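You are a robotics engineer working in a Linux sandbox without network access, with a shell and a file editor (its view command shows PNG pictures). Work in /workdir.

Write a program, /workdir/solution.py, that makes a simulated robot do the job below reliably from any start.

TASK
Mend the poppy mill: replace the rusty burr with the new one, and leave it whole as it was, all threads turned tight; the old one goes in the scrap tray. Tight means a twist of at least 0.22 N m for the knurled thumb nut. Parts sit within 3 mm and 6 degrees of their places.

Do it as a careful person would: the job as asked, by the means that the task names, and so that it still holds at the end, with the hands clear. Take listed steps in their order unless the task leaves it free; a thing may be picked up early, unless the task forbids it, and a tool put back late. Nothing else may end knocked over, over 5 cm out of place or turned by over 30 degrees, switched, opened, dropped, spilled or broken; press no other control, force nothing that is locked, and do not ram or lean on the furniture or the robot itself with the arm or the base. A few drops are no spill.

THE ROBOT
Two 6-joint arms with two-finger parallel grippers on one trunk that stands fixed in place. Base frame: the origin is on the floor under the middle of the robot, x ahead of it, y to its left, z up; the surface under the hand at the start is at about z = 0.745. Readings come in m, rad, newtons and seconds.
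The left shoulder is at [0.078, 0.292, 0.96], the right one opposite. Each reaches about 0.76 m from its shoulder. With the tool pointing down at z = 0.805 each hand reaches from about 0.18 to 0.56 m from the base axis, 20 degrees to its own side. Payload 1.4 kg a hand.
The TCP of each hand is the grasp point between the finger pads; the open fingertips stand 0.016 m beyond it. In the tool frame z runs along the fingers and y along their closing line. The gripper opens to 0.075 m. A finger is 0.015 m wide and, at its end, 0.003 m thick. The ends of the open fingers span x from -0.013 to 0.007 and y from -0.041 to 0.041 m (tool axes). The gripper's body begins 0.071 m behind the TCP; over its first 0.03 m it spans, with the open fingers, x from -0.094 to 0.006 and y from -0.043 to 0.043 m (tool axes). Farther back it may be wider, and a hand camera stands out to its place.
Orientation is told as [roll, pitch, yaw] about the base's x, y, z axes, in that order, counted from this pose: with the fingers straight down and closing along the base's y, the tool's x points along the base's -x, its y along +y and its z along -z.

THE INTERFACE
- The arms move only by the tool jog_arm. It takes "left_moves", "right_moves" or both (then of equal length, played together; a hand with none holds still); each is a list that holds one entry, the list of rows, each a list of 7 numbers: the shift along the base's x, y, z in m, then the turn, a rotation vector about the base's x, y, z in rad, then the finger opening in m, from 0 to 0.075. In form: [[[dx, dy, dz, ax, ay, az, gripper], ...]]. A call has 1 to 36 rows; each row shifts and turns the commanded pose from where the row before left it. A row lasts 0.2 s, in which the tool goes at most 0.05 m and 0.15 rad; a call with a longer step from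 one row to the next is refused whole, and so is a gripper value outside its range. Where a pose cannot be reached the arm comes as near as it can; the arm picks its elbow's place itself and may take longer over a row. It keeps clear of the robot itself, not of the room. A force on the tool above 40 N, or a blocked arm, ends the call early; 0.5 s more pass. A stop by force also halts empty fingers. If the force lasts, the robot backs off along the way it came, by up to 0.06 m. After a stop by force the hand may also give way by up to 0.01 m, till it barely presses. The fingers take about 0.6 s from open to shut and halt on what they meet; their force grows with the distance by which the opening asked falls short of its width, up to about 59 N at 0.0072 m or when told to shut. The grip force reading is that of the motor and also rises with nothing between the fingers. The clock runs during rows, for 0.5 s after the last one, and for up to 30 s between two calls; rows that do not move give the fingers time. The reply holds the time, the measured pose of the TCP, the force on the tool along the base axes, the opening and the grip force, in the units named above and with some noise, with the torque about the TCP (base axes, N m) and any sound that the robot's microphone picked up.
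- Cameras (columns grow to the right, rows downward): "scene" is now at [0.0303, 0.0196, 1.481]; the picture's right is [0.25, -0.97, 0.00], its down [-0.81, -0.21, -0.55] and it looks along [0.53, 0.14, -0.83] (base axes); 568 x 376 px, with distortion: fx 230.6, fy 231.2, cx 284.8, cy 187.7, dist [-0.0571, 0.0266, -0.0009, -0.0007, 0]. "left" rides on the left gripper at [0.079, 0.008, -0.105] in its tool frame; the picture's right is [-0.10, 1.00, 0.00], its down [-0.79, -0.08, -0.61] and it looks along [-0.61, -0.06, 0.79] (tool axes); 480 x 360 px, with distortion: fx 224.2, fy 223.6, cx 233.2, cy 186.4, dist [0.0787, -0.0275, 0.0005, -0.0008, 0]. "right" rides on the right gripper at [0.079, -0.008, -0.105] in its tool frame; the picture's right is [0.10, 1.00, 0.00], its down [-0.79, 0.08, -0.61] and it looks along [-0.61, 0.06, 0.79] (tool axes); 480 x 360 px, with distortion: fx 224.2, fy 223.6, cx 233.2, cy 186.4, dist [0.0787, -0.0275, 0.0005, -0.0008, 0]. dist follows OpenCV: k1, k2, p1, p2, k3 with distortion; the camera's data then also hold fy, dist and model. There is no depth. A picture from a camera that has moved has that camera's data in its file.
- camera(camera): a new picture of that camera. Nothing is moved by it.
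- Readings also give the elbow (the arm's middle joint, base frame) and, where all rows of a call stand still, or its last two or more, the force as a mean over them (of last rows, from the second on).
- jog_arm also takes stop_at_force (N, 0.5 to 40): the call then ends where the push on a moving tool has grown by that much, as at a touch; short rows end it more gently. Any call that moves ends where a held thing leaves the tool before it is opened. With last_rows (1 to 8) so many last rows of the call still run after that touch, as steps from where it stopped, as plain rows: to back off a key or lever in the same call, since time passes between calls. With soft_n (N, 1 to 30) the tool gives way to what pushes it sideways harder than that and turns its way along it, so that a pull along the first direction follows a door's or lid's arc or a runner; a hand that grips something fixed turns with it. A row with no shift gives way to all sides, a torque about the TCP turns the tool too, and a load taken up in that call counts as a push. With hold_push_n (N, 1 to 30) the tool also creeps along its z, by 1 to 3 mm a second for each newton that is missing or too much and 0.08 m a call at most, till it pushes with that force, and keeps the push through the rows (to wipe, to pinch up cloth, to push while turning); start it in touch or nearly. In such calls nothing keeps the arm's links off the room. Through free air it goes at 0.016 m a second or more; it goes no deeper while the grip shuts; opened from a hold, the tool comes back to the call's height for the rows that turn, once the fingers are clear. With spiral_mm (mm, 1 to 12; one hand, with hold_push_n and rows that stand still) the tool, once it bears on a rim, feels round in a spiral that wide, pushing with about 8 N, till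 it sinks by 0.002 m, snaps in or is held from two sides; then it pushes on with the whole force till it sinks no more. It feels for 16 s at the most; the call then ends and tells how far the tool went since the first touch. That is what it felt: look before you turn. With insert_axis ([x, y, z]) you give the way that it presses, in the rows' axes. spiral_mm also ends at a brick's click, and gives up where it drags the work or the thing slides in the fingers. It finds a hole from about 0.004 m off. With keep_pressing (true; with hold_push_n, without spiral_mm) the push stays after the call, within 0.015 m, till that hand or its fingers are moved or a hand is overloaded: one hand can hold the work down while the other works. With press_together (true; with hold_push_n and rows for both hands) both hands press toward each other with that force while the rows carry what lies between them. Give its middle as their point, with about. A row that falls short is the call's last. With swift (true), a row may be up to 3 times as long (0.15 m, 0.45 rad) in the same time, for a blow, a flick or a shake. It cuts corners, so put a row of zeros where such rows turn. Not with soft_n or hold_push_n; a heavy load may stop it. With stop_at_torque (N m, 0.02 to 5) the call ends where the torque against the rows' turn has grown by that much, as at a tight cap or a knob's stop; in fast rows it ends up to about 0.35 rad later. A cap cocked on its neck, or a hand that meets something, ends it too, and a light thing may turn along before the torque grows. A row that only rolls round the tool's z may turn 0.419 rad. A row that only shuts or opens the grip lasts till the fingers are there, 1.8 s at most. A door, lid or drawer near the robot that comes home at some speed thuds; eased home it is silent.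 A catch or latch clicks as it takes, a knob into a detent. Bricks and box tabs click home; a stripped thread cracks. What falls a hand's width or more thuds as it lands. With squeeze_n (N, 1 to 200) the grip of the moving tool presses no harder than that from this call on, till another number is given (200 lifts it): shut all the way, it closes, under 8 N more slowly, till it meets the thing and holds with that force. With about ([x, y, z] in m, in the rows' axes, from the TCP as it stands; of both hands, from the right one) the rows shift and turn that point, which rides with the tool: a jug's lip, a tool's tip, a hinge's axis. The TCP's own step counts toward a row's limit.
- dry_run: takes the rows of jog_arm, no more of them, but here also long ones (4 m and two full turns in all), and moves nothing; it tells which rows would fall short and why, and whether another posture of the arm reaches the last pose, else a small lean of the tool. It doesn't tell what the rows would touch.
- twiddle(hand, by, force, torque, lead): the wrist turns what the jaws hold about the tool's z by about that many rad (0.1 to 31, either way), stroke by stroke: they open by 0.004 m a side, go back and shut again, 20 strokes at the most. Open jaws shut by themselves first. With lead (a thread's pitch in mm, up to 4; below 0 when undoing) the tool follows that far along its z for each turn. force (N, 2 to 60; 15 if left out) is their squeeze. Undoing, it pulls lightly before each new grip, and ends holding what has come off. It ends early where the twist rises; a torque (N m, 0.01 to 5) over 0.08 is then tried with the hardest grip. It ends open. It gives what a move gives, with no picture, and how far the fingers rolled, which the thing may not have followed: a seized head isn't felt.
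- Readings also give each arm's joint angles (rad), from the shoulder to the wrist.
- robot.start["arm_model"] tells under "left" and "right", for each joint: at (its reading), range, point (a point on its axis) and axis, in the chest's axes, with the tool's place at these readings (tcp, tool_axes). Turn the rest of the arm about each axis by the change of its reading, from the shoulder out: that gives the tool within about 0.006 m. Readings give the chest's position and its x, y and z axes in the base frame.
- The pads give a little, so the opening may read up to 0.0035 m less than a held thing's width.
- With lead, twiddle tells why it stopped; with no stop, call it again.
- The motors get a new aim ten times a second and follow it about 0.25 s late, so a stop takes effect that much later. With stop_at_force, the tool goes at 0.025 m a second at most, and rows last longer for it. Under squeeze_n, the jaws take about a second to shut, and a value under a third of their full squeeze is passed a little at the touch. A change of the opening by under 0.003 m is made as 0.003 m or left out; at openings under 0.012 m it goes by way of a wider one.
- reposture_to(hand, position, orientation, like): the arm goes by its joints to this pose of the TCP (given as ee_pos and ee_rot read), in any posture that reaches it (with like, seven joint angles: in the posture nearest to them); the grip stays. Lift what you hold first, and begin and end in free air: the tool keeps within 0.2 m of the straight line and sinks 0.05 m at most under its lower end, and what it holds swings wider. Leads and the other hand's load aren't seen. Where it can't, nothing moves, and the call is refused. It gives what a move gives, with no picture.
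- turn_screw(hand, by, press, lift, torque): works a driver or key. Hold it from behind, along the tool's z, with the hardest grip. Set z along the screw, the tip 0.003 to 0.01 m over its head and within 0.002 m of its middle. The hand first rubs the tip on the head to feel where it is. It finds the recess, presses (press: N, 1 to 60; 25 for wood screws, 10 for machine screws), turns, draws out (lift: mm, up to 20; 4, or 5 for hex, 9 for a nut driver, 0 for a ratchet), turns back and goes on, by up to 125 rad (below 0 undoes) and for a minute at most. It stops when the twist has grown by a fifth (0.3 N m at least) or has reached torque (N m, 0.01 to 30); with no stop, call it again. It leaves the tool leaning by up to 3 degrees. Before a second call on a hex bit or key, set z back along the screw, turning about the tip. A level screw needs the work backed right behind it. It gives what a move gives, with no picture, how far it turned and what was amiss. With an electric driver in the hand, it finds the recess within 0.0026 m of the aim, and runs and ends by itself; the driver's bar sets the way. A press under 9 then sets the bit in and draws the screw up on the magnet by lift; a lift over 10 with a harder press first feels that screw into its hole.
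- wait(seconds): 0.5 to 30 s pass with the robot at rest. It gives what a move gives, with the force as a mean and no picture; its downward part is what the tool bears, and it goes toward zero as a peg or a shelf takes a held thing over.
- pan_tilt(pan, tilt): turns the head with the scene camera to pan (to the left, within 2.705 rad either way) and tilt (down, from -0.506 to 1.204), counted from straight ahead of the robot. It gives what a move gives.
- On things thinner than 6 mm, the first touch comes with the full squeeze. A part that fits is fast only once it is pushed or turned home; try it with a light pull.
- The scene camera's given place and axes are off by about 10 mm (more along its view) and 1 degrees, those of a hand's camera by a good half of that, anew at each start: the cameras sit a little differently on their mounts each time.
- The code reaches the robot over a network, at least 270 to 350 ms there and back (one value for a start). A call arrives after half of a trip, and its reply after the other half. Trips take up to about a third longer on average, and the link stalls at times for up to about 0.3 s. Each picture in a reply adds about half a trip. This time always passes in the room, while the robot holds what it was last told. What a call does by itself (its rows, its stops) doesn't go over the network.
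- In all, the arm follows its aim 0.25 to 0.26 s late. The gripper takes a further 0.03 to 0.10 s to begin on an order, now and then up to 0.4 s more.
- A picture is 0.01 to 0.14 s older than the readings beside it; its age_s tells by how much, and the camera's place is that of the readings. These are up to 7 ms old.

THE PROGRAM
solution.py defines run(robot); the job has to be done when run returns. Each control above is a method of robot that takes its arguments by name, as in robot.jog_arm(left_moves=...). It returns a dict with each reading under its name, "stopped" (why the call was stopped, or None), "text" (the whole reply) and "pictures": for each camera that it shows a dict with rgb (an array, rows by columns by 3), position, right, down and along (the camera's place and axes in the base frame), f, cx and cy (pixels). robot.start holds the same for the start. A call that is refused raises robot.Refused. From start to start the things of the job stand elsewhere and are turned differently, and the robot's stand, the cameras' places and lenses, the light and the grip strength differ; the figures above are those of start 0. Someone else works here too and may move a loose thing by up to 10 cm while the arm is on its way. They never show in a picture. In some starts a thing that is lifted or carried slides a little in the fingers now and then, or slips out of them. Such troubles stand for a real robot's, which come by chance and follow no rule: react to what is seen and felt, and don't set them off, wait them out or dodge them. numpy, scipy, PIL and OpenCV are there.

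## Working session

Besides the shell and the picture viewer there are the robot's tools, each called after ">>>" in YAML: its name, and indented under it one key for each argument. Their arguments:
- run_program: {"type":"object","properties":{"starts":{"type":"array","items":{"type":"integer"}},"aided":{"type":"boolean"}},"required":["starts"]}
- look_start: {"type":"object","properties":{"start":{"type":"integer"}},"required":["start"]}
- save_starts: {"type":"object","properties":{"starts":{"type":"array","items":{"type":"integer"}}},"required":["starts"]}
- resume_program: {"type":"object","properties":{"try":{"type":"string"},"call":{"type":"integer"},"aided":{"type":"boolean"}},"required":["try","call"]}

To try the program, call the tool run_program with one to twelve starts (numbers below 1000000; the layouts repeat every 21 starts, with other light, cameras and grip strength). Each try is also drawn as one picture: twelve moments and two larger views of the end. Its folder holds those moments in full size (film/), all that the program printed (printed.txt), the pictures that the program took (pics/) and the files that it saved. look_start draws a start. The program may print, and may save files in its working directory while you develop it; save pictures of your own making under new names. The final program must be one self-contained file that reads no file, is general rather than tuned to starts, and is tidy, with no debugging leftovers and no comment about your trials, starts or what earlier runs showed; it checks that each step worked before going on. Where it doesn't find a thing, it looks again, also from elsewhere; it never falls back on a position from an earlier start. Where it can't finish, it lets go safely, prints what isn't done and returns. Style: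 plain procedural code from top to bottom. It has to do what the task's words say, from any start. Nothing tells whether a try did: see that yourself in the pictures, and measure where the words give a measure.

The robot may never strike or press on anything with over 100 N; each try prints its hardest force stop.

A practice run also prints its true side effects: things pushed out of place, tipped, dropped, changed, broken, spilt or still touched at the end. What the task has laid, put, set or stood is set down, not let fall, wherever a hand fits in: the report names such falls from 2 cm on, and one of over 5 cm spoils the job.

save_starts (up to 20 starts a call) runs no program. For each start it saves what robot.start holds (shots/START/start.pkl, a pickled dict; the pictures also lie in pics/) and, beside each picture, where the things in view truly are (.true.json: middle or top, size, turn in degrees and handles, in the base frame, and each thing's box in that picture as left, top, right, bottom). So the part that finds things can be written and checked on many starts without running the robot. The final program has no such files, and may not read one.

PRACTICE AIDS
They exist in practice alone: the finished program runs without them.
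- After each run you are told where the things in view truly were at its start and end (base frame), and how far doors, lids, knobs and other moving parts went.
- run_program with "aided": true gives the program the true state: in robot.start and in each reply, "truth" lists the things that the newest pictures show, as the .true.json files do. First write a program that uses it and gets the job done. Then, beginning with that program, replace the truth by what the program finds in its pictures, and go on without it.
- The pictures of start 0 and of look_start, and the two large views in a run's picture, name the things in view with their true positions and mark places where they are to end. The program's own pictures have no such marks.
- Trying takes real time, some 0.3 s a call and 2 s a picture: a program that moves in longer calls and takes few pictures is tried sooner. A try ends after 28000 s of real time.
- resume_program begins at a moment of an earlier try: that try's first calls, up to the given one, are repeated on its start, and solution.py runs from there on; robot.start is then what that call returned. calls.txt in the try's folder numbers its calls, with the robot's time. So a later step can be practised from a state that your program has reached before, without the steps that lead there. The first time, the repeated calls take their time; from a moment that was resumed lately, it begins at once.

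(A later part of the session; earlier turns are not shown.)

```bash
cd /workdir; awk '$1>=20 && $1<=135' runs/037_start25/log.txt | cut -c1-190
```

```text
20 38 fingers 0.0 p=[-1. -1.3 154.5] yaw=66 w=16.6
20 38 grasp True w=16.6
20 38 > loosen cap
21 40 !! heard: pop
21 40 drive push -12 p=[3.3 -16.6 199.7] yaw=67 w=16.6 miss [3.9 -15.1 37.1] z=188.1 F=-2.6
22 42 drive p=[-0.9 -0.7 173.4] yaw=66 w=16.6 miss [-0.3 0.8 0.8] z=161.8 
23 42 held True share=0.84 n=19 d=[1.2 1.2 -0.7][0. -0. 0.] hold [-7.2 -0.6 10.4] lean -20.1
23 42 mill True share=0.91 n=128 d=[-2.3 0.3 -1.][0.2 0.2 -0.2] sweep=0.89 | cap [2.1 2.2 169.7] yaw=-0.1 tilt=[-0.3 0.2] ERR=[2.1 2.2 -1.3] true -70,0
23 42 > park cap [364. 134. 0.]
23 42 > set_down left [360. 140. 0.] 1.168
24 46 drive p=[-113.5 60.5 22.4] yaw=67 w=16.6 miss [-2. -0.5 -1.8] z=10.2 
25 48 drive push 2.5 p=[-111.5 60.8 12.9] yaw=67 w=16.6 miss [0. -0.2 1.6] z=0.6 F=5.1
26 49 drive push 7 p=[-112.1 61.5 12.4] yaw=67 w=16.6 miss [-0.6 0.8 -0.5] z=0.2 F=4.7
27 49 spy cap [-110.4 64.3 8.2] yaw=0.7 tilt=[0.2 -0.2] ERR=[-1.4 -0.7 0.2] true -69,1 mill yaw -70.0
28 50 fingers 0.0 p=[-112.1 60.4 13.8] yaw=67 w=16.6
29 52 fingers 0.04 p=[-113.5 60.8 14.3] yaw=67 w=39.5
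30 53 drive p=[-109.6 60.2 49.1] yaw=67 w=39.5 miss [3.9 -0.6 1.8] 
30 53 > find_on_table left cap
31 53 table True share=0.96 n=46 d=[-2.8 -3.7 0.9][0. -0. 0.8] sweep=0.78 | cap [-111.2 62.3 8.] yaw=0.7 ERR=[-2.2 -2.7 -0.] true -69,0
31 53 === step 2
31 53 > take_off nut
31 53 > unscrew 5.900
32 58 drive p=[-1. 1.9 166.2] yaw=-29 w=74.5 miss [-1. 1.9 -3.8] 
33 58 mill True share=0.86 n=217 d=[-0.9 -0.5 -0.][-0.1 -0. 0.2] sweep=0.68 | 
34 61 drive p=[-0.6 1. 135.5] yaw=-29 w=62.6 miss [-0.6 1. -3.] 
35 62 fingers 0.062 p=[-0.2 1.8 134.8] yaw=-29 w=62.6
36 64 drive p=[-0.3 -0. 136.4] yaw=-118 w=62.6 miss [-0.3 -0. -2.1] 
37 65 fingers 0.0 p=[0.7 0.5 135.7] yaw=-119 w=34.9
38 70 drive p=[0.2 1.2 136.8] yaw=61 w=34.9 miss [0.2 1.2 -2.3] 
39 71 fingers 0.062 p=[0. -0.1 136.2] yaw=61 w=61.7
40 75 drive p=[-0.1 0.4 138.8] yaw=-118 w=61.7 miss [-0.4 0.4 -2.1] 
41 76 fingers 0.0 p=[0.7 0.4 138.] yaw=-118 w=34.9
42 81 drive p=[0.2 0.9 139.1] yaw=61 w=34.9 miss [0.2 0.9 -0.7] 
43 82 fingers 0.062 p=[-0.4 -0.4 138.4] yaw=61 w=61.7
44 86 drive p=[-0.6 0.7 139.7] yaw=-118 w=61.7 miss [-1. 1. -2.1] 
45 87 fingers 0.0 p=[0.8 1.1 138.9] yaw=-118 w=34.7
46 92 drive p=[0.3 0.7 139.7] yaw=61 w=34.7 miss [0.3 0.7 -0.6] 
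47 93 fingers 0.062 p=[-0.5 0.1 138.7] yaw=61 w=61.7
48 96 drive p=[0.7 -0. 140.2] yaw=-119 w=61.7 miss [-0.2 0.9 -2.2] 
49 98 fingers 0.0 p=[0.8 1.1 139.1] yaw=-119 w=34.7
50 102 drive p=[0.1 0.5 140.4] yaw=61 w=34.7 miss [0.1 0.5 -0.6] 
51 104 fingers 0.062 p=[-2. 0.5 138.3] yaw=61 w=61.5
52 107 drive p=[-0.8 0.3 141.5] yaw=-118 w=61.5 miss [-1.2 1.2 -1.7] 
53 109 fingers 0.0 p=[0.5 0.6 141.] yaw=-118 w=34.7
54 113 drive p=[0.4 1.2 141.7] yaw=61 w=34.7 miss [0.4 1.2 0.1] 
55 114 fingers 0.062 p=[-0.3 0.7 140.8] yaw=61 w=61.5
56 118 drive p=[0.6 -0.3 141.7] yaw=-118 w=61.5 miss [-0.4 0.8 -1.7] 
57 119 fingers 0.0 p=[0.8 1. 140.8] yaw=-119 w=34.7
58 123 drive p=[0. 0.5 141.7] yaw=61 w=34.4 miss [0. 0.5 -0.5] 
59 124 fingers 0.062 p=[-0.5 -0.3 141.1] yaw=61 w=62.6
60 128 drive p=[-0.8 0.8 141.9] yaw=-118 w=62.6 miss [-1.3 1.7 -2.] 
61 130 fingers 0.0 p=[1. 0.5 141.3] yaw=-119 w=34.2
62 134 drive p=[-0. 0.8 142.3] yaw=61 w=34.2 miss [-0. 0.8 -0.6] 
63 135 fingers 0.062 p=[-1.2 0.7 140.6] yaw=61 w=62.2
64 138 drive p=[0.7 -1. 143.2] yaw=-118 w=62.2 miss [-0.5 0.5 -1.6] 
65 140 fingers 0.0 p=[1.1 0.6 142.4] yaw=-118 w=34.0
66 144 drive p=[0.1 0.7 143.5] yaw=61 w=33.8 miss [0.1 0.7 -0.] 
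67 146 fingers 0.062 p=[-0.7 0.4 142.6] yaw=61 w=61.7
68 149 drive p=[-0.4 0.9 142.6] yaw=-118 w=61.7 miss [-1. 1.6 -2.6] 
69 151 fingers 0.0 p=[1.3 1.4 141.9] yaw=-118 w=33.6
70 156 drive p=[-0.1 0.5 143.1] yaw=61 w=33.6 miss [-0.1 0.5 -1.1] 
71 157 fingers 0.062 p=[-0.5 -0.3 142.1] yaw=61 w=61.7
72 161 drive p=[0.5 -0. 143.6] yaw=-119 w=61.7 miss [-0.4 1.4 -3.] 
73 162 fingers 0.0 p=[1.1 1.2 142.6] yaw=-119 w=33.6
74 166 drive p=[-0.1 0.8 143.8] yaw=61 w=33.6 miss [-0.1 0.8 -0.9] 
75 168 fingers 0.062 p=[-2.1 1.5 141.] yaw=61 w=61.7
76 172 drive p=[-0.6 -0.6 145.2] yaw=-119 w=61.7 miss [-1.1 0.8 -2.4] 
77 173 fingers 0.0 p=[0.4 -0.2 143.7] yaw=-119 w=33.6
78 177 drive p=[0.6 1.8 144.5] yaw=61 w=33.6 miss [0.6 1.8 -0.9] 
79 179 fingers 0.062 p=[-1.2 2.2 141.8] yaw=61 w=61.7
80 182 drive p=[0.2 0. 145.2] yaw=-118 w=61.7 miss [-0.8 0.9 -2.7] 
81 184 fingers 0.0 p=[0.7 0.2 144.4] yaw=-118 w=33.6
82 188 drive p=[0.3 1.1 145.2] yaw=61 w=33.6 miss [0.3 1.1 -0.3] 
83 190 fingers 0.057 p=[0.1 1.4 144.1] yaw=61 w=56.7
83 190 > pull_off nut
83 190 > grip_on_mill nut
84 192 drive p=[-0.8 2.5 174.8] yaw=66 w=74.8 miss [-0.8 2.5 -1.2] 
85 192 mill True share=0.84 n=186 d=[-0.5 -0.2 -0.1][-0.2 -0.1 -0.2] sweep=0.85 | 
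86 195 drive p=[-1.1 0.5 148.5] yaw=66 w=56.7 miss [-1.1 0.5 1.5] 
87 196 creep [0. 3. 0. -6. -0. 0.] p=[-1. 0.7 147.2] yaw=67 w=56.7
87 196 nudge miss [-1. 0.7 0.2]
88 197 fingers 0.0 p=[0.1 -0. 147.8] yaw=67 w=34.0
88 197 grasp True w=34.0
88 197 > loosen nut
89 199 drive push -4 p=[-0.8 1.1 148.6] yaw=67 w=34.0 miss [-0.7 0.9 -6.5] z=135.9 F=-11.5
90 201 drive push -8 p=[-0.8 1. 148.7] yaw=67 w=34.0 miss [-0.8 1. -7.] z=136.0 F=-14.1
90 201 > rock left -8
92 206 drive push -12 p=[-0.9 0.8 150.4] yaw=67 w=34.0 miss [-0.9 0.8 -5.3] z=137.7 F=-19.8
92 206 > rock left -12
94 211 fingers 0.0 p=[0.6 0.6 147.8] yaw=67 w=34.0
95 212 fingers 0.057 p=[-1.2 0.7 146.1] yaw=67 w=56.9
95 212 EXC Trouble('the nut does not come loose')
95 PRINT Trouble: the nut does not come loose.
95 212 > recover
95 212 > empty_hand left
96 213 fingers 0.062 p=[-1.8 0.8 145.7] yaw=67 w=61.9
97 217 drive p=[-231. 394.9 224.4] yaw=34 w=75.0 miss [-1.3 1.2 4.4] 
98 223 > empty_hand right
99 224 fingers 0.075 p=[-234.4 -547.8 220.1] yaw=-35 w=75.0
100 225 drive p=[-230.2 -546.2 217.8] yaw=-34 w=75.0 miss [-0.5 0.1 -2.2] 
101 230 > find_mill
102 234 drive p=[-97.3 63.7 216.7] yaw=-29 w=75.0 miss [-1.4 0.5 -3.3] 
102 234 > find_on_table left mill
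103 234 mill True share=0.74 n=229 d=[0.4 0. 1.2][0.2 0.1 -0.1] sweep=0.84 | 
103 234 yaw 0.206571568142284 hopper [0. 0. 91.5] yaw=-70.9 ERR=[0. 0. -0.5] true -70,0
103 234 > take_off nut
103 234 > unscrew 1.300
104 237 drive p=[-0.1 1.7 174.1] yaw=-29 w=75.0 miss [-0.1 1.7 4.1] 
105 237 mill True share=0.74 n=209 d=[-0.7 -0.2 -0.2][-0. -0. 0.1] sweep=0.68 | 
106 240 drive p=[-0.8 0.5 141.] yaw=-29 w=61.9 miss [-0.8 0.5 -3.3] 
107 241 fingers 0.062 p=[0. 1.7 140.8] yaw=-29 w=61.9
108 243 drive p=[-0. 0.6 142.] yaw=-118 w=61.9 miss [-0. 0.6 -2.3] 
109 244 fingers 0.0 p=[0.2 1.5 141.3] yaw=-118 w=33.8
110 248 drive p=[-2. -0.7 141.7] yaw=57 w=33.8 miss [-2. -0.7 -3.2] 
111 250 fingers 0.062 p=[-2.6 -2.3 142.6] yaw=58 w=61.7
112 253 drive p=[2. -0.7 143.8] yaw=-118 w=61.7 miss [2. -0.3 -2.9] 
113 255 fingers 0.0 p=[0.1 1.6 142.4] yaw=-118 w=34.2
114 259 drive p=[1.3 13.9 145.7] yaw=61 w=28.1 miss [1.3 13.9 0.2] 
115 261 fingers 0.062 p=[1.2 13.3 146.8] yaw=62 w=62.2
116 264 drive p=[-0.4 -0.8 144.1] yaw=-118 w=62.2 miss [1.1 -0.9 -4.1] 
117 266 fingers 0.0 p=[-5.3 2.2 144.3] yaw=-119 w=34.9
118 271 drive p=[-1.5 9.7 143.9] yaw=60 w=32.3 miss [-1.5 9.7 -1.6] 
119 273 fingers 0.057 p=[-2.3 10. 143.7] yaw=61 w=57.3
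119 273 > pull_off nut
119 273 > grip_on_mill nut
120 275 drive p=[1.6 -1.5 181.2] yaw=66 w=75.0 miss [1.6 -1.5 5.2] 
121 275 mill False share=0.84 n=175 d=[-6. 1.3 1.3][-0.1 -0.1 -0.3] sweep=0.84 | 
122 275 mill False share=0.84 n=175 d=[-6. 1.3 1.2][-0.1 -0.1 -0.3] sweep=0.84 | 
122 275 EXC Trouble('the mill is not seen where it stood')
122 275 EXC Trouble('the mill is not seen where it stood')
122 275 EXC Trouble('the mill is not seen where it stood')
122 PRINT Trouble: the mill is not seen where it stood.
122 275 > recover
122 275 > empty_hand left
123 278 fingers 0.075 p=[0.2 -2.2 180.3] yaw=66 w=75.0
124 282 drive p=[-229.8 392.6 221.5] yaw=34 w=75.0 miss [-0.1 -1.1 1.5] 
125 287 > empty_hand right
126 288 fingers 0.075 p=[-224.6 -544.4 219.2] yaw=-34 w=75.0
127 290 drive p=[-230. -544.7 220.6] yaw=-34 w=75.0 miss [-0.3 1.6 0.6] 
128 295 > find_mill
129 298 drive p=[-96.4 63.5 218.8] yaw=-29 w=75.0 miss [-0.5 0.3 -1.2] 
129 298 > find_on_table left mill
130 298 mill True share=0.74 n=226 d=[-6. 1.6 -0.7][0.3 0.5 -0.5] sweep=0.82 | 
130 298 yaw 0.16925026836522136 hopper [0. 0. 91.5] yaw=-55.4 ERR=[0. -1. -0.5] true -55,0
130 298 > take_off nut
130 298 > pull_off nut
130 298 > grip_on_mill nut
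131 303 drive p=[0.3 0.2 178.] yaw=66 w=75.0 miss [0.3 0.2 2.] 
132 303 mill False share=0.86 n=183 d=[-7.4 1.6 0.5][-0.2 0.1 -0.3] sweep=0.85 | 
133 303 mill False share=0.86 n=183 d=[-7.7 1.6 0.7][-0.2 0.2 -0.3] sweep=0.85 | 
133 303 EXC Trouble('the mill is not seen where it stood')
133 303 EXC Trouble('the mill is not seen where it stood')
133 303 EXC Trouble('the mill is not seen where it stood')
133 PRINT Trouble: the mill is not seen where it stood.
133 303 > recover
133 303 > empty_hand left
134 305 fingers 0.075 p=[-3.5 1.1 177.9] yaw=66 w=75.0
135 309 drive p=[-229.9 392.1 217.7] yaw=34 w=75.0 miss [-0.2 -1.6 -2.3] 
```

```bash
cd /workdir; cat > tr.py <<'E'
import sys,dev,numpy as np
recs=dev.records(dev.folder(sys.argv[1])); a,b=int(sys.argv[2]),int(sys.argv[3]); names=sys.argv[4].split(',') if len(sys.argv)>4 else []
for i,(k,kw,r) in enumerate(recs):
    if a<=i<=b:
        if r.get('pictures'):
            print(i,k,[(t['name'][-8:],np.round(np.array(t['centre'])*1000-[0,0,745],1).tolist(),t['yaw'],t['tilt']) for t in r.get('truth',[]) if 'centre' in t and any(n in t['name'] for n in names)])
        elif 'left_width' in r: print(i,k,'F',r['left_wrist_force'],'T',r['left_ft_torque'],'w',r['left_width'],r['left_grasp_force'],r.get('heard'), r['stopped'])
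E
python tr.py 037_start25 33 122 nut,foot,hopper | cut -c1-220
```

```text
33 camera [('ill foot', [456.0, 70.0, 76.0], -70.0, 0), ('s hopper', [456.0, 70.0, 92.0], -70.0, 0), ('humb nut', [456.0, 70.0, 135.0], -70.0, 0)]
34 jog_arm F [5.9, -2.4, 0.6] T [0.08, 0.03, -0.05] w 0.0626 0.0 None None
35 jog_arm F [-2.5, 1.9, -1.7] T [-0.03, -0.04, -0.01] w 0.0626 0.1 None None
36 jog_arm F [6.3, -3.4, 0.5] T [0.01, -0.08, 0.04] w 0.0626 0.1 None None
37 jog_arm F [-1.3, 0.5, 0.5] T [-0.23, -0.43, -0.03] w 0.0349 52.9 None None
38 jog_arm F [4.8, -3.7, -0.2] T [-0.45, -0.52, -0.09] w 0.0349 53.2 None None
39 jog_arm F [0.1, -0.4, -0.8] T [-0.03, 0.03, 0.0] w 0.0617 0.0 None None
40 jog_arm F [6.7, -4.3, 0.5] T [-0.02, -0.02, 0.06] w 0.0617 0.0 None None
41 jog_arm F [-0.2, 0.5, -0.3] T [-0.1, -0.17, 0.02] w 0.0349 52.8 None None
42 jog_arm F [9.2, -5.7, 0.9] T [0.05, 0.35, -0.1] w 0.0349 52.7 None None
43 jog_arm F [3.7, -2.7, 1.2] T [-0.03, 0.03, -0.05] w 0.0617 0.2 None None
44 jog_arm F [5.9, -3.7, 0.3] T [0.05, -0.06, 0.09] w 0.0617 0.1 None None
45 jog_arm F [-0.2, 0.4, -0.6] T [0.04, 0.02, -0.02] w 0.0347 53.0 None None
46 jog_arm F [6.3, -4.7, 1.5] T [-0.19, -0.1, -0.11] w 0.0347 53.0 None None
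47 jog_arm F [0.4, -1.1, -1.1] T [-0.03, -0.01, 0.01] w 0.0617 0.0 None None
48 jog_arm F [6.4, -4.0, 0.6] T [0.02, -0.04, 0.06] w 0.0617 0.1 None None
49 jog_arm F [-1.4, 0.9, 0.4] T [0.05, 0.1, 0.0] w 0.0347 52.9 None None
50 jog_arm F [8.1, -6.3, 1.8] T [0.15, 0.27, -0.07] w 0.0347 52.5 None None
51 jog_arm F [0.1, -0.1, -0.9] T [0.02, 0.01, -0.02] w 0.0615 0.0 None None
52 jog_arm F [6.2, -3.3, 0.0] T [0.01, -0.05, 0.09] w 0.0615 0.0 None None
53 jog_arm F [2.3, -0.7, 0.5] T [0.03, 0.1, 0.01] w 0.0347 52.8 None None
54 jog_arm F [8.2, -4.9, 2.6] T [0.32, 0.4, -0.08] w 0.0347 52.9 None None
55 jog_arm F [2.5, -1.4, -0.4] T [0.01, 0.04, -0.02] w 0.0615 0.0 None None
56 jog_arm F [8.3, -4.5, 0.8] T [-0.02, -0.06, 0.07] w 0.0615 0.1 None None
57 jog_arm F [-1.1, 0.5, 0.1] T [-0.05, 0.0, -0.02] w 0.0347 53.5 None None
58 jog_arm F [7.0, -6.2, 1.3] T [0.15, 0.14, -0.06] w 0.0344 53.4 None None
59 jog_arm F [3.5, -1.2, 0.5] T [-0.01, 0.04, 0.01] w 0.0626 0.1 None None
60 jog_arm F [3.8, -1.3, -0.6] T [0.02, -0.03, 0.06] w 0.0626 0.0 None None
61 jog_arm F [2.4, -1.8, 0.9] T [-0.03, -0.03, -0.04] w 0.0342 52.7 None None
62 jog_arm F [6.5, -5.4, 1.3] T [0.08, 0.05, -0.11] w 0.0342 53.1 None None
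63 jog_arm F [4.4, -3.1, 1.8] T [-0.03, 0.07, 0.03] w 0.0622 0.1 None None
64 jog_arm F [7.3, -3.8, 0.5] T [0.0, -0.02, 0.06] w 0.0622 0.0 None None
65 jog_arm F [1.7, -1.7, 0.3] T [0.09, 0.11, 0.03] w 0.034 53.1 None None
66 jog_arm F [8.1, -7.1, 1.3] T [0.31, 0.29, -0.09] w 0.0338 51.1 None None
67 jog_arm F [4.3, -2.5, 0.0] T [-0.01, 0.05, 0.0] w 0.0617 0.1 None None
68 jog_arm F [4.9, -3.3, -0.3] T [0.03, -0.06, 0.08] w 0.0617 0.1 None None
69 jog_arm F [3.4, -2.0, 0.4] T [0.06, 0.12, -0.03] w 0.0336 52.6 None None
70 jog_arm F [6.3, -4.9, 1.3] T [-0.01, 0.01, -0.1] w 0.0336 53.2 None None
71 jog_arm F [4.9, -2.3, 1.2] T [-0.03, 0.08, -0.02] w 0.0617 0.0 None None
72 jog_arm F [5.9, -4.1, -0.8] T [0.04, -0.08, 0.06] w 0.0617 0.1 None None
73 jog_arm F [2.1, -1.0, 0.3] T [0.04, -0.01, 0.02] w 0.0336 52.8 None None
74 jog_arm F [9.0, -6.7, 1.4] T [0.37, 0.54, -0.07] w 0.0336 52.5 None None
75 jog_arm F [3.7, -1.9, 0.9] T [0.02, 0.07, 0.01] w 0.0617 0.0 None None
76 jog_arm F [7.2, -4.2, 0.9] T [0.0, -0.05, 0.05] w 0.0617 0.1 None None
77 jog_arm F [4.7, -1.7, 1.3] T [-0.01, 0.02, -0.06] w 0.0336 53.2 None None
78 jog_arm F [10.4, -6.7, 0.8] T [0.43, 0.7, -0.1] w 0.0336 53.2 None None
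79 jog_arm F [6.2, -3.7, 1.6] T [0.01, 0.09, 0.03] w 0.0617 0.0 None None
80 jog_arm F [6.9, -4.4, 0.2] T [0.04, -0.06, 0.05] w 0.0617 0.1 None None
81 jog_arm F [2.1, -1.1, 0.4] T [0.01, 0.04, -0.01] w 0.0336 52.6 None None
82 jog_arm F [6.7, -4.6, 0.9] T [0.15, -0.11, -0.09] w 0.0336 52.9 None None
83 jog_arm F [5.1, -2.5, 1.8] T [0.03, 0.06, -0.01] w 0.0567 0.0 None None
84 jog_arm F [-0.1, -0.2, 2.2] T [0.13, 0.04, 0.0] w 0.0748 0.1 None None
85 camera [('ill foot', [456.0, 70.0, 76.0], -70.0, 0), ('s hopper', [456.0, 70.0, 92.0], -70.0, 0), ('humb nut', [456.0, 70.0, 142.0], -84.0, 0)]
86 jog_arm F [1.6, -0.6, 2.2] T [0.12, 0.04, 0.05] w 0.0567 0.0 None None
87 jog_arm F [1.1, 0.4, 1.1] T [0.0, 0.06, -0.01] w 0.0567 0.0 None None
88 jog_arm F [5.4, -1.6, -0.2] T [0.07, 0.06, -0.02] w 0.034 53.5 None None
89 jog_arm F [-7.8, 1.3, -11.5] T [-0.14, 0.06, -0.05] w 0.034 52.8 None None
90 jog_arm F [-10.5, 1.2, -14.1] T [-0.04, -0.14, -0.02] w 0.034 52.6 None None
91 jog_arm F [6.2, -2.1, -6.9] T [0.07, 0.17, -0.08] w 0.034 53.0 None None
92 jog_arm F [-10.2, 1.6, -19.8] T [-0.09, -0.07, 0.0] w 0.034 53.1 None None
93 jog_arm F [7.1, -2.6, -10.6] T [-0.02, 0.19, -0.08] w 0.034 51.7 None None
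94 jog_arm F [8.7, -2.1, 1.8] T [0.19, 0.31, -0.07] w 0.034 52.3 None None
95 jog_arm F [5.3, -1.2, 0.4] T [-0.01, 0.04, -0.02] w 0.0569 0.1 None None
96 jog_arm F [6.1, -2.0, 0.2] T [-0.02, 0.05, 0.02] w 0.0619 0.1 None None
97 jog_arm F [3.9, 1.8, 1.9] T [-0.08, -0.02, 0.05] w 0.075 0.0 None None
98 jog_arm F [1.0, 0.5, -0.2] T [0.0, 0.0, -0.02] w 0.075 0.1 None None
99 jog_arm F [0.8, -1.0, 0.1] T [-0.03, -0.04, 0.0] w 0.075 0.1 None None
100 jog_arm F [0.3, 0.1, -0.3] T [0.04, -0.01, 0.02] w 0.075 0.0 None None
101 jog_arm F [0.1, 0.4, -0.3] T [-0.01, -0.01, 0.05] w 0.075 0.0 None None
102 jog_arm F [-5.0, 3.6, -3.8] T [-0.02, 0.07, -0.05] w 0.075 0.1 None None
103 camera [('ill foot', [456.0, 70.0, 76.0], -70.0, 0), ('s hopper', [456.0, 70.0, 92.0], -70.0, 0), ('humb nut', [456.0, 70.0, 142.0], -82.0, 0)]
104 jog_arm F [6.2, -3.0, 1.6] T [0.02, 0.09, -0.06] w 0.075 0.0 None None
105 camera [('ill foot', [456.0, 70.0, 76.0], -70.0, 0), ('s hopper', [456.0, 70.0, 92.0], -70.0, 0), ('humb nut', [456.0, 70.0, 142.0], -82.0, 0)]
106 jog_arm F [5.3, -3.3, 1.8] T [0.09, 0.02, 0.01] w 0.0619 0.0 None None
107 jog_arm F [-3.4, 1.5, -1.2] T [0.0, -0.01, 0.0] w 0.0619 0.1 None None
108 jog_arm F [4.1, -2.2, -0.4] T [0.04, -0.05, 0.0] w 0.0619 0.1 None None
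109 jog_arm F [-4.1, 2.3, -0.2] T [0.04, -0.08, 0.02] w 0.0338 53.8 None None
110 jog_arm F [7.1, -3.0, 0.1] T [-0.25, -0.11, -0.79] w 0.0338 53.5 None None
111 jog_arm F [-5.5, 2.9, -2.1] T [-0.06, -0.06, 0.06] w 0.0617 0.0 None None
112 jog_arm F [7.2, -3.0, 0.8] T [0.01, -0.06, 0.06] w 0.0617 0.1 None None
113 jog_arm F [-3.0, 3.1, -0.6] T [0.01, -0.09, -0.05] w 0.0342 53.6 None None
114 jog_arm F [6.9, -2.4, 1.9] T [-0.09, -0.02, -0.07] w 0.0281 53.2 None None
115 jog_arm F [-6.1, 3.2, -2.2] T [-0.09, -0.03, 0.03] w 0.0622 0.3 None None
116 jog_arm F [6.0, -2.7, 0.1] T [0.06, -0.07, 0.05] w 0.0622 0.1 None None
117 jog_arm F [-5.0, 4.2, -0.8] T [-0.02, -0.07, -0.02] w 0.0349 53.0 None None
118 jog_arm F [5.7, -2.9, 0.4] T [-0.09, -0.08, -0.31] w 0.0323 49.9 None None
119 jog_arm F [-5.2, 3.2, -2.0] T [-0.03, -0.06, 0.02] w 0.0573 0.1 None None
120 jog_arm F [5.6, -1.3, 1.8] T [0.09, 0.05, 0.05] w 0.075 0.1 None None
121 camera [('ill foot', [449.0, 71.0, 76.0], -53.0, 0), ('s hopper', [449.0, 72.0, 92.0], -55.0, 0), ('humb nut', [449.0, 71.0, 142.0], -110.0, 0)]
122 camera [('ill foot', [449.0, 71.0, 76.0], -53.0, 0), ('s hopper', [449.0, 72.0, 92.0], -55.0, 0), ('humb nut', [449.0, 71.0, 142.0], -110.0, 0)]
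```

View /workdir/runs/037_start25/film.png

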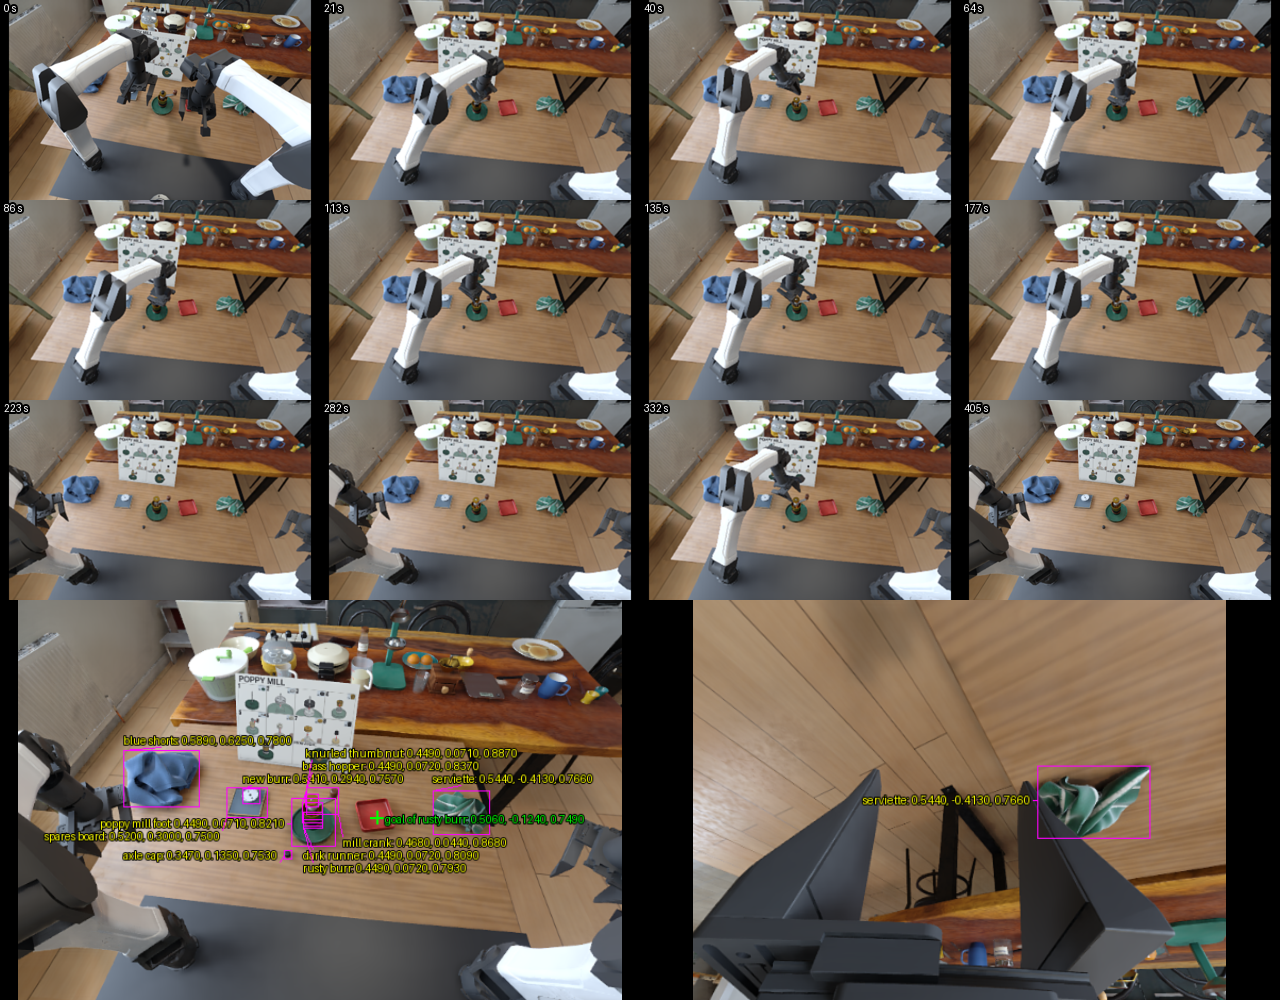

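```bash
cd /workdir; cat > nuts.py <<'E'
import sys,dev,numpy as np,glob,re
for d in sorted(sum([glob.glob(f'runs/{a}_*') for a in sys.argv[1:]],[])):
    L=open(d+'/log.txt').read().split('\n')
    i=[k for k,l in enumerate(L) if '> unscrew' in l]
    j=[k for k,l in enumerate(L) if '> pull_off nut' in l]
    if not i or not j: continue
    seg=L[i[0]:j[0]]
    ys=[];tot=0
    for a,b in zip(seg,seg[1:]):
        if 'fingers 0.0 ' in a and 'drive' in b:
            y0=int(re.search(r'yaw=(-?\d+)',a).group(1)); y1=int(re.search(r'yaw=(-?\d+)',b).group(1)); tot+=(y1-y0)%360; ys.append(float(re.search(r'w=([\d.]+)',b).group(1)))
    n=int(L[j[0]].split()[0]); 
    recs=dev.records(d)
    t0={t['name']:t for t in recs[0][2]['truth']}
    tr=None
    for k,kw,r in recs[n:n+5]:
        if r.get('pictures'): tr={t['name']:t for t in r['truth']}; break
    nut=tr.get('knurled thumb nut'); 
    k=[k for k,l in enumerate(L) if '> loosen nut' in l][0]
    zs=[re.search(r'z=([\d.]+)',l).group(1) for l in L[k:k+6] if 'drive push' in l and 'z=' in l]
    print(d[5:],'cmd turns %.2f'%(tot/360),'n',len(ys),'true frac %.2f'%(((nut['yaw']-tr['poppy mill foot']['yaw'])%360)/360),'z',round(nut['centre'][2]*1000-745),'w',ys[0],ys[-1],'pull',zs[:3])
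E
python nuts.py 033 034 037
```

```text
Traceback (most recent call last):
  File "/workdir/nuts.py", line 19, in <module>
    k=[k for k,l in enumerate(L) if '> loosen nut' in l][0]
      ~~~~~~~~~~~~~~~~~~~~~~~~~~~~~~~~~~~~~~~~~~~~~~~~~~^^^
IndexError: list index out of range
```

```bash
cd /workdir; python nuts.py 034 037
```

```text
034_start10 cmd turns 6.42 n 11 true frac 0.41 z 142 w 80.0 80.0 pull ['147.9']
034_start11 cmd turns 6.41 n 11 true frac 0.42 z 142 w 77.0 77.0 pull ['145.5']
034_start12 cmd turns 6.00 n 18 true frac 0.90 z 142 w 19.0 19.0 pull ['135.1', '135.9', '136.7']
034_start13 cmd turns 6.41 n 11 true frac 0.39 z 142 w 86.0 87.0 pull ['150.4']
034_start14 cmd turns 6.42 n 11 true frac 0.41 z 142 w 90.0 90.0 pull ['146.1']
034_start15 cmd turns 6.41 n 11 true frac 0.41 z 142 w 76.0 76.0 pull ['147.7']
034_start16 cmd turns 6.42 n 11 true frac 0.41 z 142 w 78.0 78.0 pull ['142.6']
034_start17 cmd turns 6.24 n 15 true frac 0.18 z 142 w 58.0 58.0 pull ['141.1']
034_start2 cmd turns 6.41 n 11 true frac 0.39 z 142 w 77.0 78.0 pull ['147.9']
034_start3 cmd turns 6.42 n 11 true frac 0.41 z 142 w 97.0 97.0 pull ['151.7']
034_start6 cmd turns 6.42 n 11 true frac 0.46 z 142 w 87.0 87.0 pull ['145.5']
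034_start7 cmd turns 6.43 n 11 true frac 0.44 z 142 w 72.0 72.0 pull ['149.2']
037_start11 cmd turns 6.42 n 11 true frac 0.42 z 142 w 77.0 77.0 pull ['148.4']
037_start12 cmd turns 6.01 n 18 true frac 0.00 z 142 w 20.0 19.0 pull ['140.5']
037_start18 cmd turns 6.41 n 11 true frac 0.41 z 142 w 88.0 88.0 pull ['146.3']
037_start19 cmd turns 6.42 n 11 true frac 0.42 z 142 w 87.0 87.0 pull ['143.4']
037_start2 cmd turns 6.39 n 11 true frac 0.40 z 142 w 77.0 77.0 pull ['146.1']
037_start21 cmd turns 6.00 n 12 true frac 0.02 z 142 w 69.0 69.0 pull ['144.3']
037_start22 cmd turns 6.42 n 11 true frac 0.39 z 142 w 85.0 85.0 pull ['142.3']
037_start25 cmd turns 5.98 n 12 true frac 0.96 z 142 w 61.0 61.0 pull ['135.9', '136.0', '137.7']
037_start26 cmd turns 6.22 n 15 true frac 0.19 z 142 w 56.0 56.0 pull ['138.1', '149.6']
037_start29 cmd turns 6.25 n 15 true frac 0.19 z 142 w 40.0 39.0 pull ['142.5']
037_start3 cmd turns 6.41 n 11 true frac 0.41 z 142 w 97.0 97.0 pull ['149.1']
037_start30 cmd turns 6.24 n 15 true frac 0.24 z 142 w 42.0 42.0 pull ['150.4']
```

```bash
cd /workdir; cat > nuts2.py <<'E'
import sys,dev,numpy as np,glob,re
for d in sorted(sum([glob.glob(f'runs/{a}_*') for a in sys.argv[1:]],[])):
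    L=open(d+'/log.txt').read().split('\n')
    recs=dev.records(d)
    j=[k for k,l in enumerate(L) if '> take_off collar' in l] or [len(L)]
    i=[k for k,l in enumerate(L) if '> unscrew' in l]
    seg=L[i[0]:j[0]]; out=[]
    for a,b in zip(seg,seg[1:]):
        if 'fingers 0.0 ' in a and 'drive' in b and 'push' not in b:
            r=recs[int(b.split()[0])][2]; out.append('%.2f/%.0f/%s'%(r['left_ft_torque'][2],r['left_wrist_force'][2],re.search(r'p=\[\S+ \S+ (\S+)\]',b).group(1)))
    i=[k for k,l in enumerate(L) if '> screw_down' in l]; tot=0
    if i:
        y0=None
        for l in L[i[0]:]:
            if '> put_on cap' in l: break
            m=re.search(r'yaw=(-?\d+) w=([\d.]+)',l)
            if m:
                y=int(m.group(1))
                if float(m.group(2))<40 and y0 is not None: tot+=(y0-y+90)%360-90
                y0=y if float(m.group(2))<40 else None
    print(d[5:],out[0],out[-4:],'down %.2f'%(tot/360))
E
python nuts2.py 034 037
```

```text
034_start10 -0.07/0/139.1 ['-0.08/-0/144.7', '-0.08/-0/146.7', '-0.08/0/145.6', '-0.03/1/146.7'] down 6.23
034_start11 -0.02/3/139.2 ['-0.09/2/144.2', '-0.08/2/143.5', '-0.09/0/144.6', '-0.09/1/144.3'] down 0.00
034_start12 -0.08/2/137.1 ['-0.06/1/142.8', '-0.03/-0/146.1', '-0.02/-0/144.1', '-0.05/0/146.6'] down 1.99
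034_start13 -0.09/-0/138.1 ['-0.08/1/144.2', '-0.07/0/144.7', '-0.10/2/146.6', '-0.07/2/148.9'] down 6.19
034_start14 -0.08/1/137.3 ['-0.10/1/144.3', '-0.10/1/145.', '-0.04/1/145.7', '-0.10/2/146.1'] down 6.22
034_start15 -0.11/0/137.1 ['-0.07/1/143.9', '-0.10/1/144.5', '-0.07/0/145.1', '-0.02/2/145.6'] down 6.24
034_start16 -0.08/2/138.5 ['-0.10/3/143.9', '-0.07/1/144.3', '-0.09/3/146.2', '-0.07/2/144.5'] down 6.24
034_start17 -0.11/0/139.7 ['-0.08/-0/145.6', '-0.07/0/145.5', '-0.08/-0/146.1', '-0.05/2/150.7'] down 6.36
034_start2 -0.07/-0/138.6 ['-0.10/0/142.8', '-0.07/-1/145.7', '-0.07/0/145.9', '-0.11/2/146.2'] down 0.00
034_start3 -0.08/0/139.8 ['-0.10/-1/144.9', '-0.11/0/145.6', '-0.04/-0/146.1', '-0.03/1/146.5'] down 0.00
034_start6 -0.10/2/140.2 ['-0.09/2/143.9', '-0.10/1/145.1', '-0.14/2/145.8', '0.01/1/144.9'] down 6.30
034_start7 -0.10/1/137.8 ['-0.14/0/144.2', '-0.09/1/143.5', '-0.07/0/145.', '-0.07/0/144.1'] down 6.19
037_start11 -0.11/1/138.3 ['-0.09/0/143.1', '-0.11/0/144.7', '-0.07/2/144.4', '-0.10/2/145.1'] down 6.24
037_start12 -0.14/0/136.9 ['-0.09/-1/143.5', '-0.05/-0/145.3', '-0.12/0/146.3', '-0.07/-0/146.1'] down 6.32
037_start18 -0.09/1/137.9 ['-0.09/0/143.7', '-0.08/2/144.', '-0.09/1/145.7', '-0.03/1/144.5'] down 6.22
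037_start19 -0.13/-0/139.7 ['-0.10/0/143.9', '-0.07/2/144.3', '-0.08/-0/145.1', '-0.07/1/145.8'] down 6.18
037_start2 -0.09/0/138.6 ['-0.07/1/143.4', '-0.13/1/144.9', '-0.10/1/145.5', '-0.08/2/144.9'] down 6.36
037_start21 -0.08/1/139.1 ['-0.13/2/144.8', '-0.06/-0/144.4', '-0.10/0/145.', '-0.08/-1/146.2'] down 6.22
037_start22 -0.09/1/138.3 ['-0.13/2/144.6', '-0.08/2/144.8', '-0.09/1/145.3', '-0.07/3/145.3'] down 6.22
037_start25 -0.09/-0/136.8 ['-0.09/1/145.2', '-0.79/0/141.7', '-0.07/2/145.7', '-0.31/0/143.9'] down 0.00
037_start26 -0.08/-0/139. ['-0.06/-0/144.7', '-0.10/0/145.9', '-0.05/-0/146.1', '0.00/0/146.'] down 6.32
037_start29 -0.06/-1/137.6 ['-0.07/-0/143.8', '-0.09/0/146.2', '-0.09/-0/146.1', '-0.05/-0/145.6'] down 6.41
037_start3 -0.03/1/139.3 ['-0.07/-0/144.3', '-0.11/1/145.8', '-0.12/-0/145.8', '-0.07/0/146.5'] down 6.22
037_start30 -0.11/-1/138.6 ['-0.09/-0/144.9', '-0.09/-0/145.4', '-0.13/1/146.3', '-0.09/-0/145.5'] down 6.24
```

```bash
cd /workdir; cat > solution.py <<'E'
import sys
sys.path.insert(0,'/workdir')
import dev,numpy as np
def run(robot):
    recs=dev.records('/workdir/runs/037_start25')
    def show(tag,r):
        c=robot.camera(camera='scene'); t={x['name']:x for x in c['truth']}
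        print(tag,r['left_ft_torque'],r['left_width'],r['left_joint angles'][-1],r.get('heard'),[(round(t[n]['centre'][0]*1000),round(t[n]['centre'][2]*1000-745),t[n]['yaw'],t[n]['tilt']) for n in('knurled thumb nut','poppy mill foot') if n in t])
    kw=recs[110][1]; rows=kw['left_moves'][0]
    for i in range(0,len(rows),2):
        r=robot.jog_arm(left_moves=[rows[i:i+2]],swift=True); show(i,r)
    robot.camera(camera='left')
    for n in (111,112,113):
        r=robot.jog_arm(**recs[n][1]); show(n,r)
    rows=recs[114][1]['left_moves'][0]
    for i in range(0,len(rows),3):
        r=robot.jog_arm(left_moves=[rows[i:i+3]],swift=True); show(i,r)
E
```

```text
(no output)
```

>>> resume_program:
  try: "037_start25"
  call: 109
  aided: true

```text
start 25: the program ran to its end; ended at 281 s after 37 calls; force stops 0; side effects: none; picture: runs/038_start25/film.png
truly, at the start (base frame, m): poppy mill foot middle [0.456, 0.07, 0.821], turned -70.0 degrees; new burr middle [0.541, 0.294, 0.757], turned -143.0 degrees; dark runner middle [0.456, 0.07, 0.809], turned -70.0 degrees; brass hopper middle [0.456, 0.07, 0.837], turned -70.0 degrees; mill crank middle [0.468, 0.038, 0.868], turned -70.0 degrees; thrust collar middle [0.456, 0.07, 0.867], turned -70.0 degrees; knurled thumb nut middle [0.456, 0.07, 0.88], turned -70.0 degrees; axle cap middle [0.456, 0.07, 0.896], turned -70.0 degrees; rusty burr middle [0.456, 0.07, 0.793], turned -70.0 degrees; scrap top [0.506, -0.124, 0.749], turned -77.0 degrees; scrap tray middle [0.506, -0.124, 0.756], turned -77.0 degrees; spares board middle [0.52, 0.3, 0.75], turned -89.0 degrees
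truly, at the end (base frame, m): poppy mill foot middle [0.452, 0.071, 0.821], turned -57.0 degrees; new burr middle [0.541, 0.294, 0.757], turned -143.0 degrees; dark runner middle [0.452, 0.071, 0.809], turned -58.0 degrees; brass hopper middle [0.452, 0.071, 0.837], turned -59.0 degrees; mill crank middle [0.469, 0.042, 0.868], turned -59.0 degrees; thrust collar middle [0.452, 0.07, 0.868], turned -58.0 degrees; knurled thumb nut middle [0.452, 0.071, 0.887], turned 65.0 degrees; axle cap middle [0.347, 0.135, 0.753], turned -69.0 degrees; rusty burr middle [0.452, 0.071, 0.793], turned -58.0 degrees; scrap top [0.506, -0.124, 0.749], turned -77.0 degrees; scrap tray middle [0.506, -0.124, 0.756], turned -77.0 degrees; spares board middle [0.52, 0.3, 0.75], turned -89.0 degrees; mill leaflet middle [0.792, 0.171, 0.878], turned -94.0 degrees; serviette middle [0.544, -0.413, 0.766], its own corners [[0.512, -0.391, 0.746], [0.52, -0.498, 0.746], [0.634, -0.413, 0.757], [0.534, -0.316, 0.746]], 22% lying open
0 [-0.13, 0.28, -0.08] 0.0338 -1.227 None [(456, 145, -68.0, 0), (456, 76, -70.0, 0)]
2 [-0.02, 0.04, -0.04] 0.0338 -0.892 None [(456, 148, -48.0, 1), (456, 76, -70.0, 0)]
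4 [-0.04, 0.01, -0.02] 0.0338 -0.435 None [(456, 148, -20.0, 2), (456, 76, -70.0, 0)]
6 [-0.04, 0.1, -0.03] 0.0338 0.112 None [(456, 148, 13.0, 2), (456, 76, -70.0, 0)]
8 [-0.05, -0.03, -0.04] 0.0338 0.642 None [(456, 147, 45.0, 2), (456, 76, -70.0, 0)]
10 [-0.27, -0.03, -1.08] 0.034 1.025 None [(456, 142, 62.0, 0), (456, 76, -70.0, 0)]
12 [-0.13, -0.07, -0.65] 0.0355 1.337 None [(456, 142, 63.0, 0), (456, 76, -69.0, 0)]
14 [-0.17, -0.14, -0.16] 0.0344 1.569 None [(456, 142, 63.0, 0), (456, 76, -69.0, 0)]
16 [-0.16, -0.21, -0.1] 0.0336 1.604 None [(456, 142, 63.0, 0), (456, 76, -69.0, 0)]
111 [0.02, -0.05, 0.04] 0.0617 1.548 None [(456, 142, 63.0, 0), (456, 76, -69.0, 0)]
112 [0.02, -0.05, 0.06] 0.0617 -1.447 None [(456, 142, 63.0, 0), (456, 76, -69.0, 0)]
113 [0.0, -0.17, -0.01] 0.0338 -1.45 None [(456, 142, 62.0, 0), (456, 76, -69.0, 0)]
0 [0.09, 0.1, -0.97] 0.0351 -1.164 None [(455, 142, 67.0, 0), (455, 76, -65.0, 0)]
3 [0.02, 0.17, -1.02] 0.0349 -0.536 None [(454, 142, 70.0, 0), (454, 76, -62.0, 0)]
6 [-0.14, 0.0, -0.54] 0.0353 0.38 None [(453, 142, 73.0, 0), (453, 76, -59.0, 0)]
9 [-0.08, 0.01, -0.26] 0.0332 1.04 None [(452, 142, 75.0, 0), (452, 76, -57.0, 0)]
12 [0.05, -0.02, 0.08] 0.0 1.501 None [(452, 142, 65.0, 0), (452, 76, -57.0, 0)]
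15 [0.07, -0.01, -0.06] 0.0 1.52 None [(452, 142, 65.0, 0), (452, 76, -57.0, 0)]
```

```bash
cd /workdir; cat > solution.py <<'E'
import sys
sys.path.insert(0,'/workdir')
import dev,numpy as np
def run(robot):
    def show(tag,r):
        c=robot.camera(camera='scene'); t={x['name']:x for x in c['truth']}
        print(tag,r['left_ee_pos'],r['left_wrist_force'],r['left_ft_torque'],r['left_width'],r.get('heard'),[(round(t[n]['centre'][0]*1000),round(t[n]['centre'][2]*1000-745),t[n]['yaw'],t[n]['tilt']) for n in('knurled thumb nut','poppy mill foot') if n in t])
    r=robot.jog_arm(left_moves=[[[0,0,0,0,0,-.06,0]]]); show('ease',r)
    for i in range(7):
        r=robot.jog_arm(left_moves=[[[0,0,.003,0,0,0,0]]*2]); show(i,r)
E
```

```text
(no output)
```

>>> resume_program:
  try: "037_start25"
  call: 110
  aided: true

```text
start 25: the program ran to its end; ended at 263 s after 16 calls; force stops 0; side effects: pm wheel is still touched; picture: runs/039_start25/film.png
truly, at the start (base frame, m): poppy mill foot middle [0.456, 0.07, 0.821], turned -70.0 degrees; new burr middle [0.541, 0.294, 0.757], turned -143.0 degrees; dark runner middle [0.456, 0.07, 0.809], turned -70.0 degrees; brass hopper middle [0.456, 0.07, 0.837], turned -70.0 degrees; mill crank middle [0.468, 0.038, 0.868], turned -70.0 degrees; thrust collar middle [0.456, 0.07, 0.867], turned -70.0 degrees; knurled thumb nut middle [0.456, 0.07, 0.88], turned -70.0 degrees; axle cap middle [0.456, 0.07, 0.896], turned -70.0 degrees; rusty burr middle [0.456, 0.07, 0.793], turned -70.0 degrees; scrap top [0.506, -0.124, 0.749], turned -77.0 degrees; scrap tray middle [0.506, -0.124, 0.756], turned -77.0 degrees; spares board middle [0.52, 0.3, 0.75], turned -89.0 degrees
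truly, at the end (base frame, m): poppy mill foot middle [0.455, 0.07, 0.821], turned -67.0 degrees; new burr middle [0.541, 0.294, 0.757], turned -143.0 degrees; dark runner middle [0.455, 0.07, 0.809], turned -67.0 degrees; brass hopper middle [0.455, 0.07, 0.837], turned -67.0 degrees; mill crank middle [0.467, 0.038, 0.868], turned -67.0 degrees; thrust collar middle [0.455, 0.07, 0.868], turned -67.0 degrees; knurled thumb nut middle [0.453, 0.072, 0.931], turned 57.0 degrees; axle cap middle [0.347, 0.135, 0.753], turned -69.0 degrees; rusty burr middle [0.455, 0.07, 0.793], turned -67.0 degrees; scrap top [0.506, -0.124, 0.749], turned -77.0 degrees; scrap tray middle [0.506, -0.124, 0.756], turned -77.0 degrees; spares board middle [0.52, 0.3, 0.75], turned -89.0 degrees; mill leaflet middle [0.792, 0.171, 0.878], turned -94.0 degrees; serviette middle [0.544, -0.413, 0.766], its own corners [[0.512, -0.391, 0.746], [0.52, -0.498, 0.746], [0.634, -0.413, 0.757], [0.534, -0.316, 0.746]], 22% lying open
ease [0.4555, 0.0615, 0.8977] [7.6, -4.3, 0.1] [0.14, 0.31, -0.29] 0.0338 None [(455, 142, 56.0, 0), (455, 76, -67.0, 0)]
0 [0.4544, 0.0623, 0.8981] [0.9, -1.0, -2.5] [-0.05, -0.1, -0.01] 0.0338 None [(455, 142, 56.0, 0), (455, 76, -67.0, 0)]
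1 [0.4544, 0.0628, 0.9027] [-0.8, 0.2, -3.7] [0.0, -0.06, -0.06] 0.0338 None [(455, 147, 56.0, 0), (455, 76, -67.0, 0)]
2 [0.4545, 0.0626, 0.9115] [-2.4, 0.6, -3.4] [-0.02, -0.05, -0.02] 0.0338 None [(454, 156, 56.0, 0), (455, 76, -67.0, 0)]
3 [0.4534, 0.0639, 0.9188] [-3.0, 1.8, -3.2] [-0.06, -0.03, -0.04] 0.0338 None [(453, 164, 56.0, 1), (455, 76, -67.0, 0)]
4 [0.4538, 0.064, 0.9247] [-2.7, 1.8, -3.9] [-0.05, 0.0, -0.08] 0.0338 None [(453, 170, 56.0, 0), (455, 76, -67.0, 0)]
5 [0.4539, 0.0641, 0.9317] [-2.7, 2.4, -3.5] [-0.06, -0.03, -0.08] 0.0338 None [(453, 177, 56.0, 0), (455, 76, -67.0, 0)]
6 [0.4546, 0.0639, 0.9407] [-4.1, 2.3, -3.3] [-0.06, -0.04, -0.07] 0.0338 None [(453, 186, 57.0, 0), (455, 76, -67.0, 0)]
```

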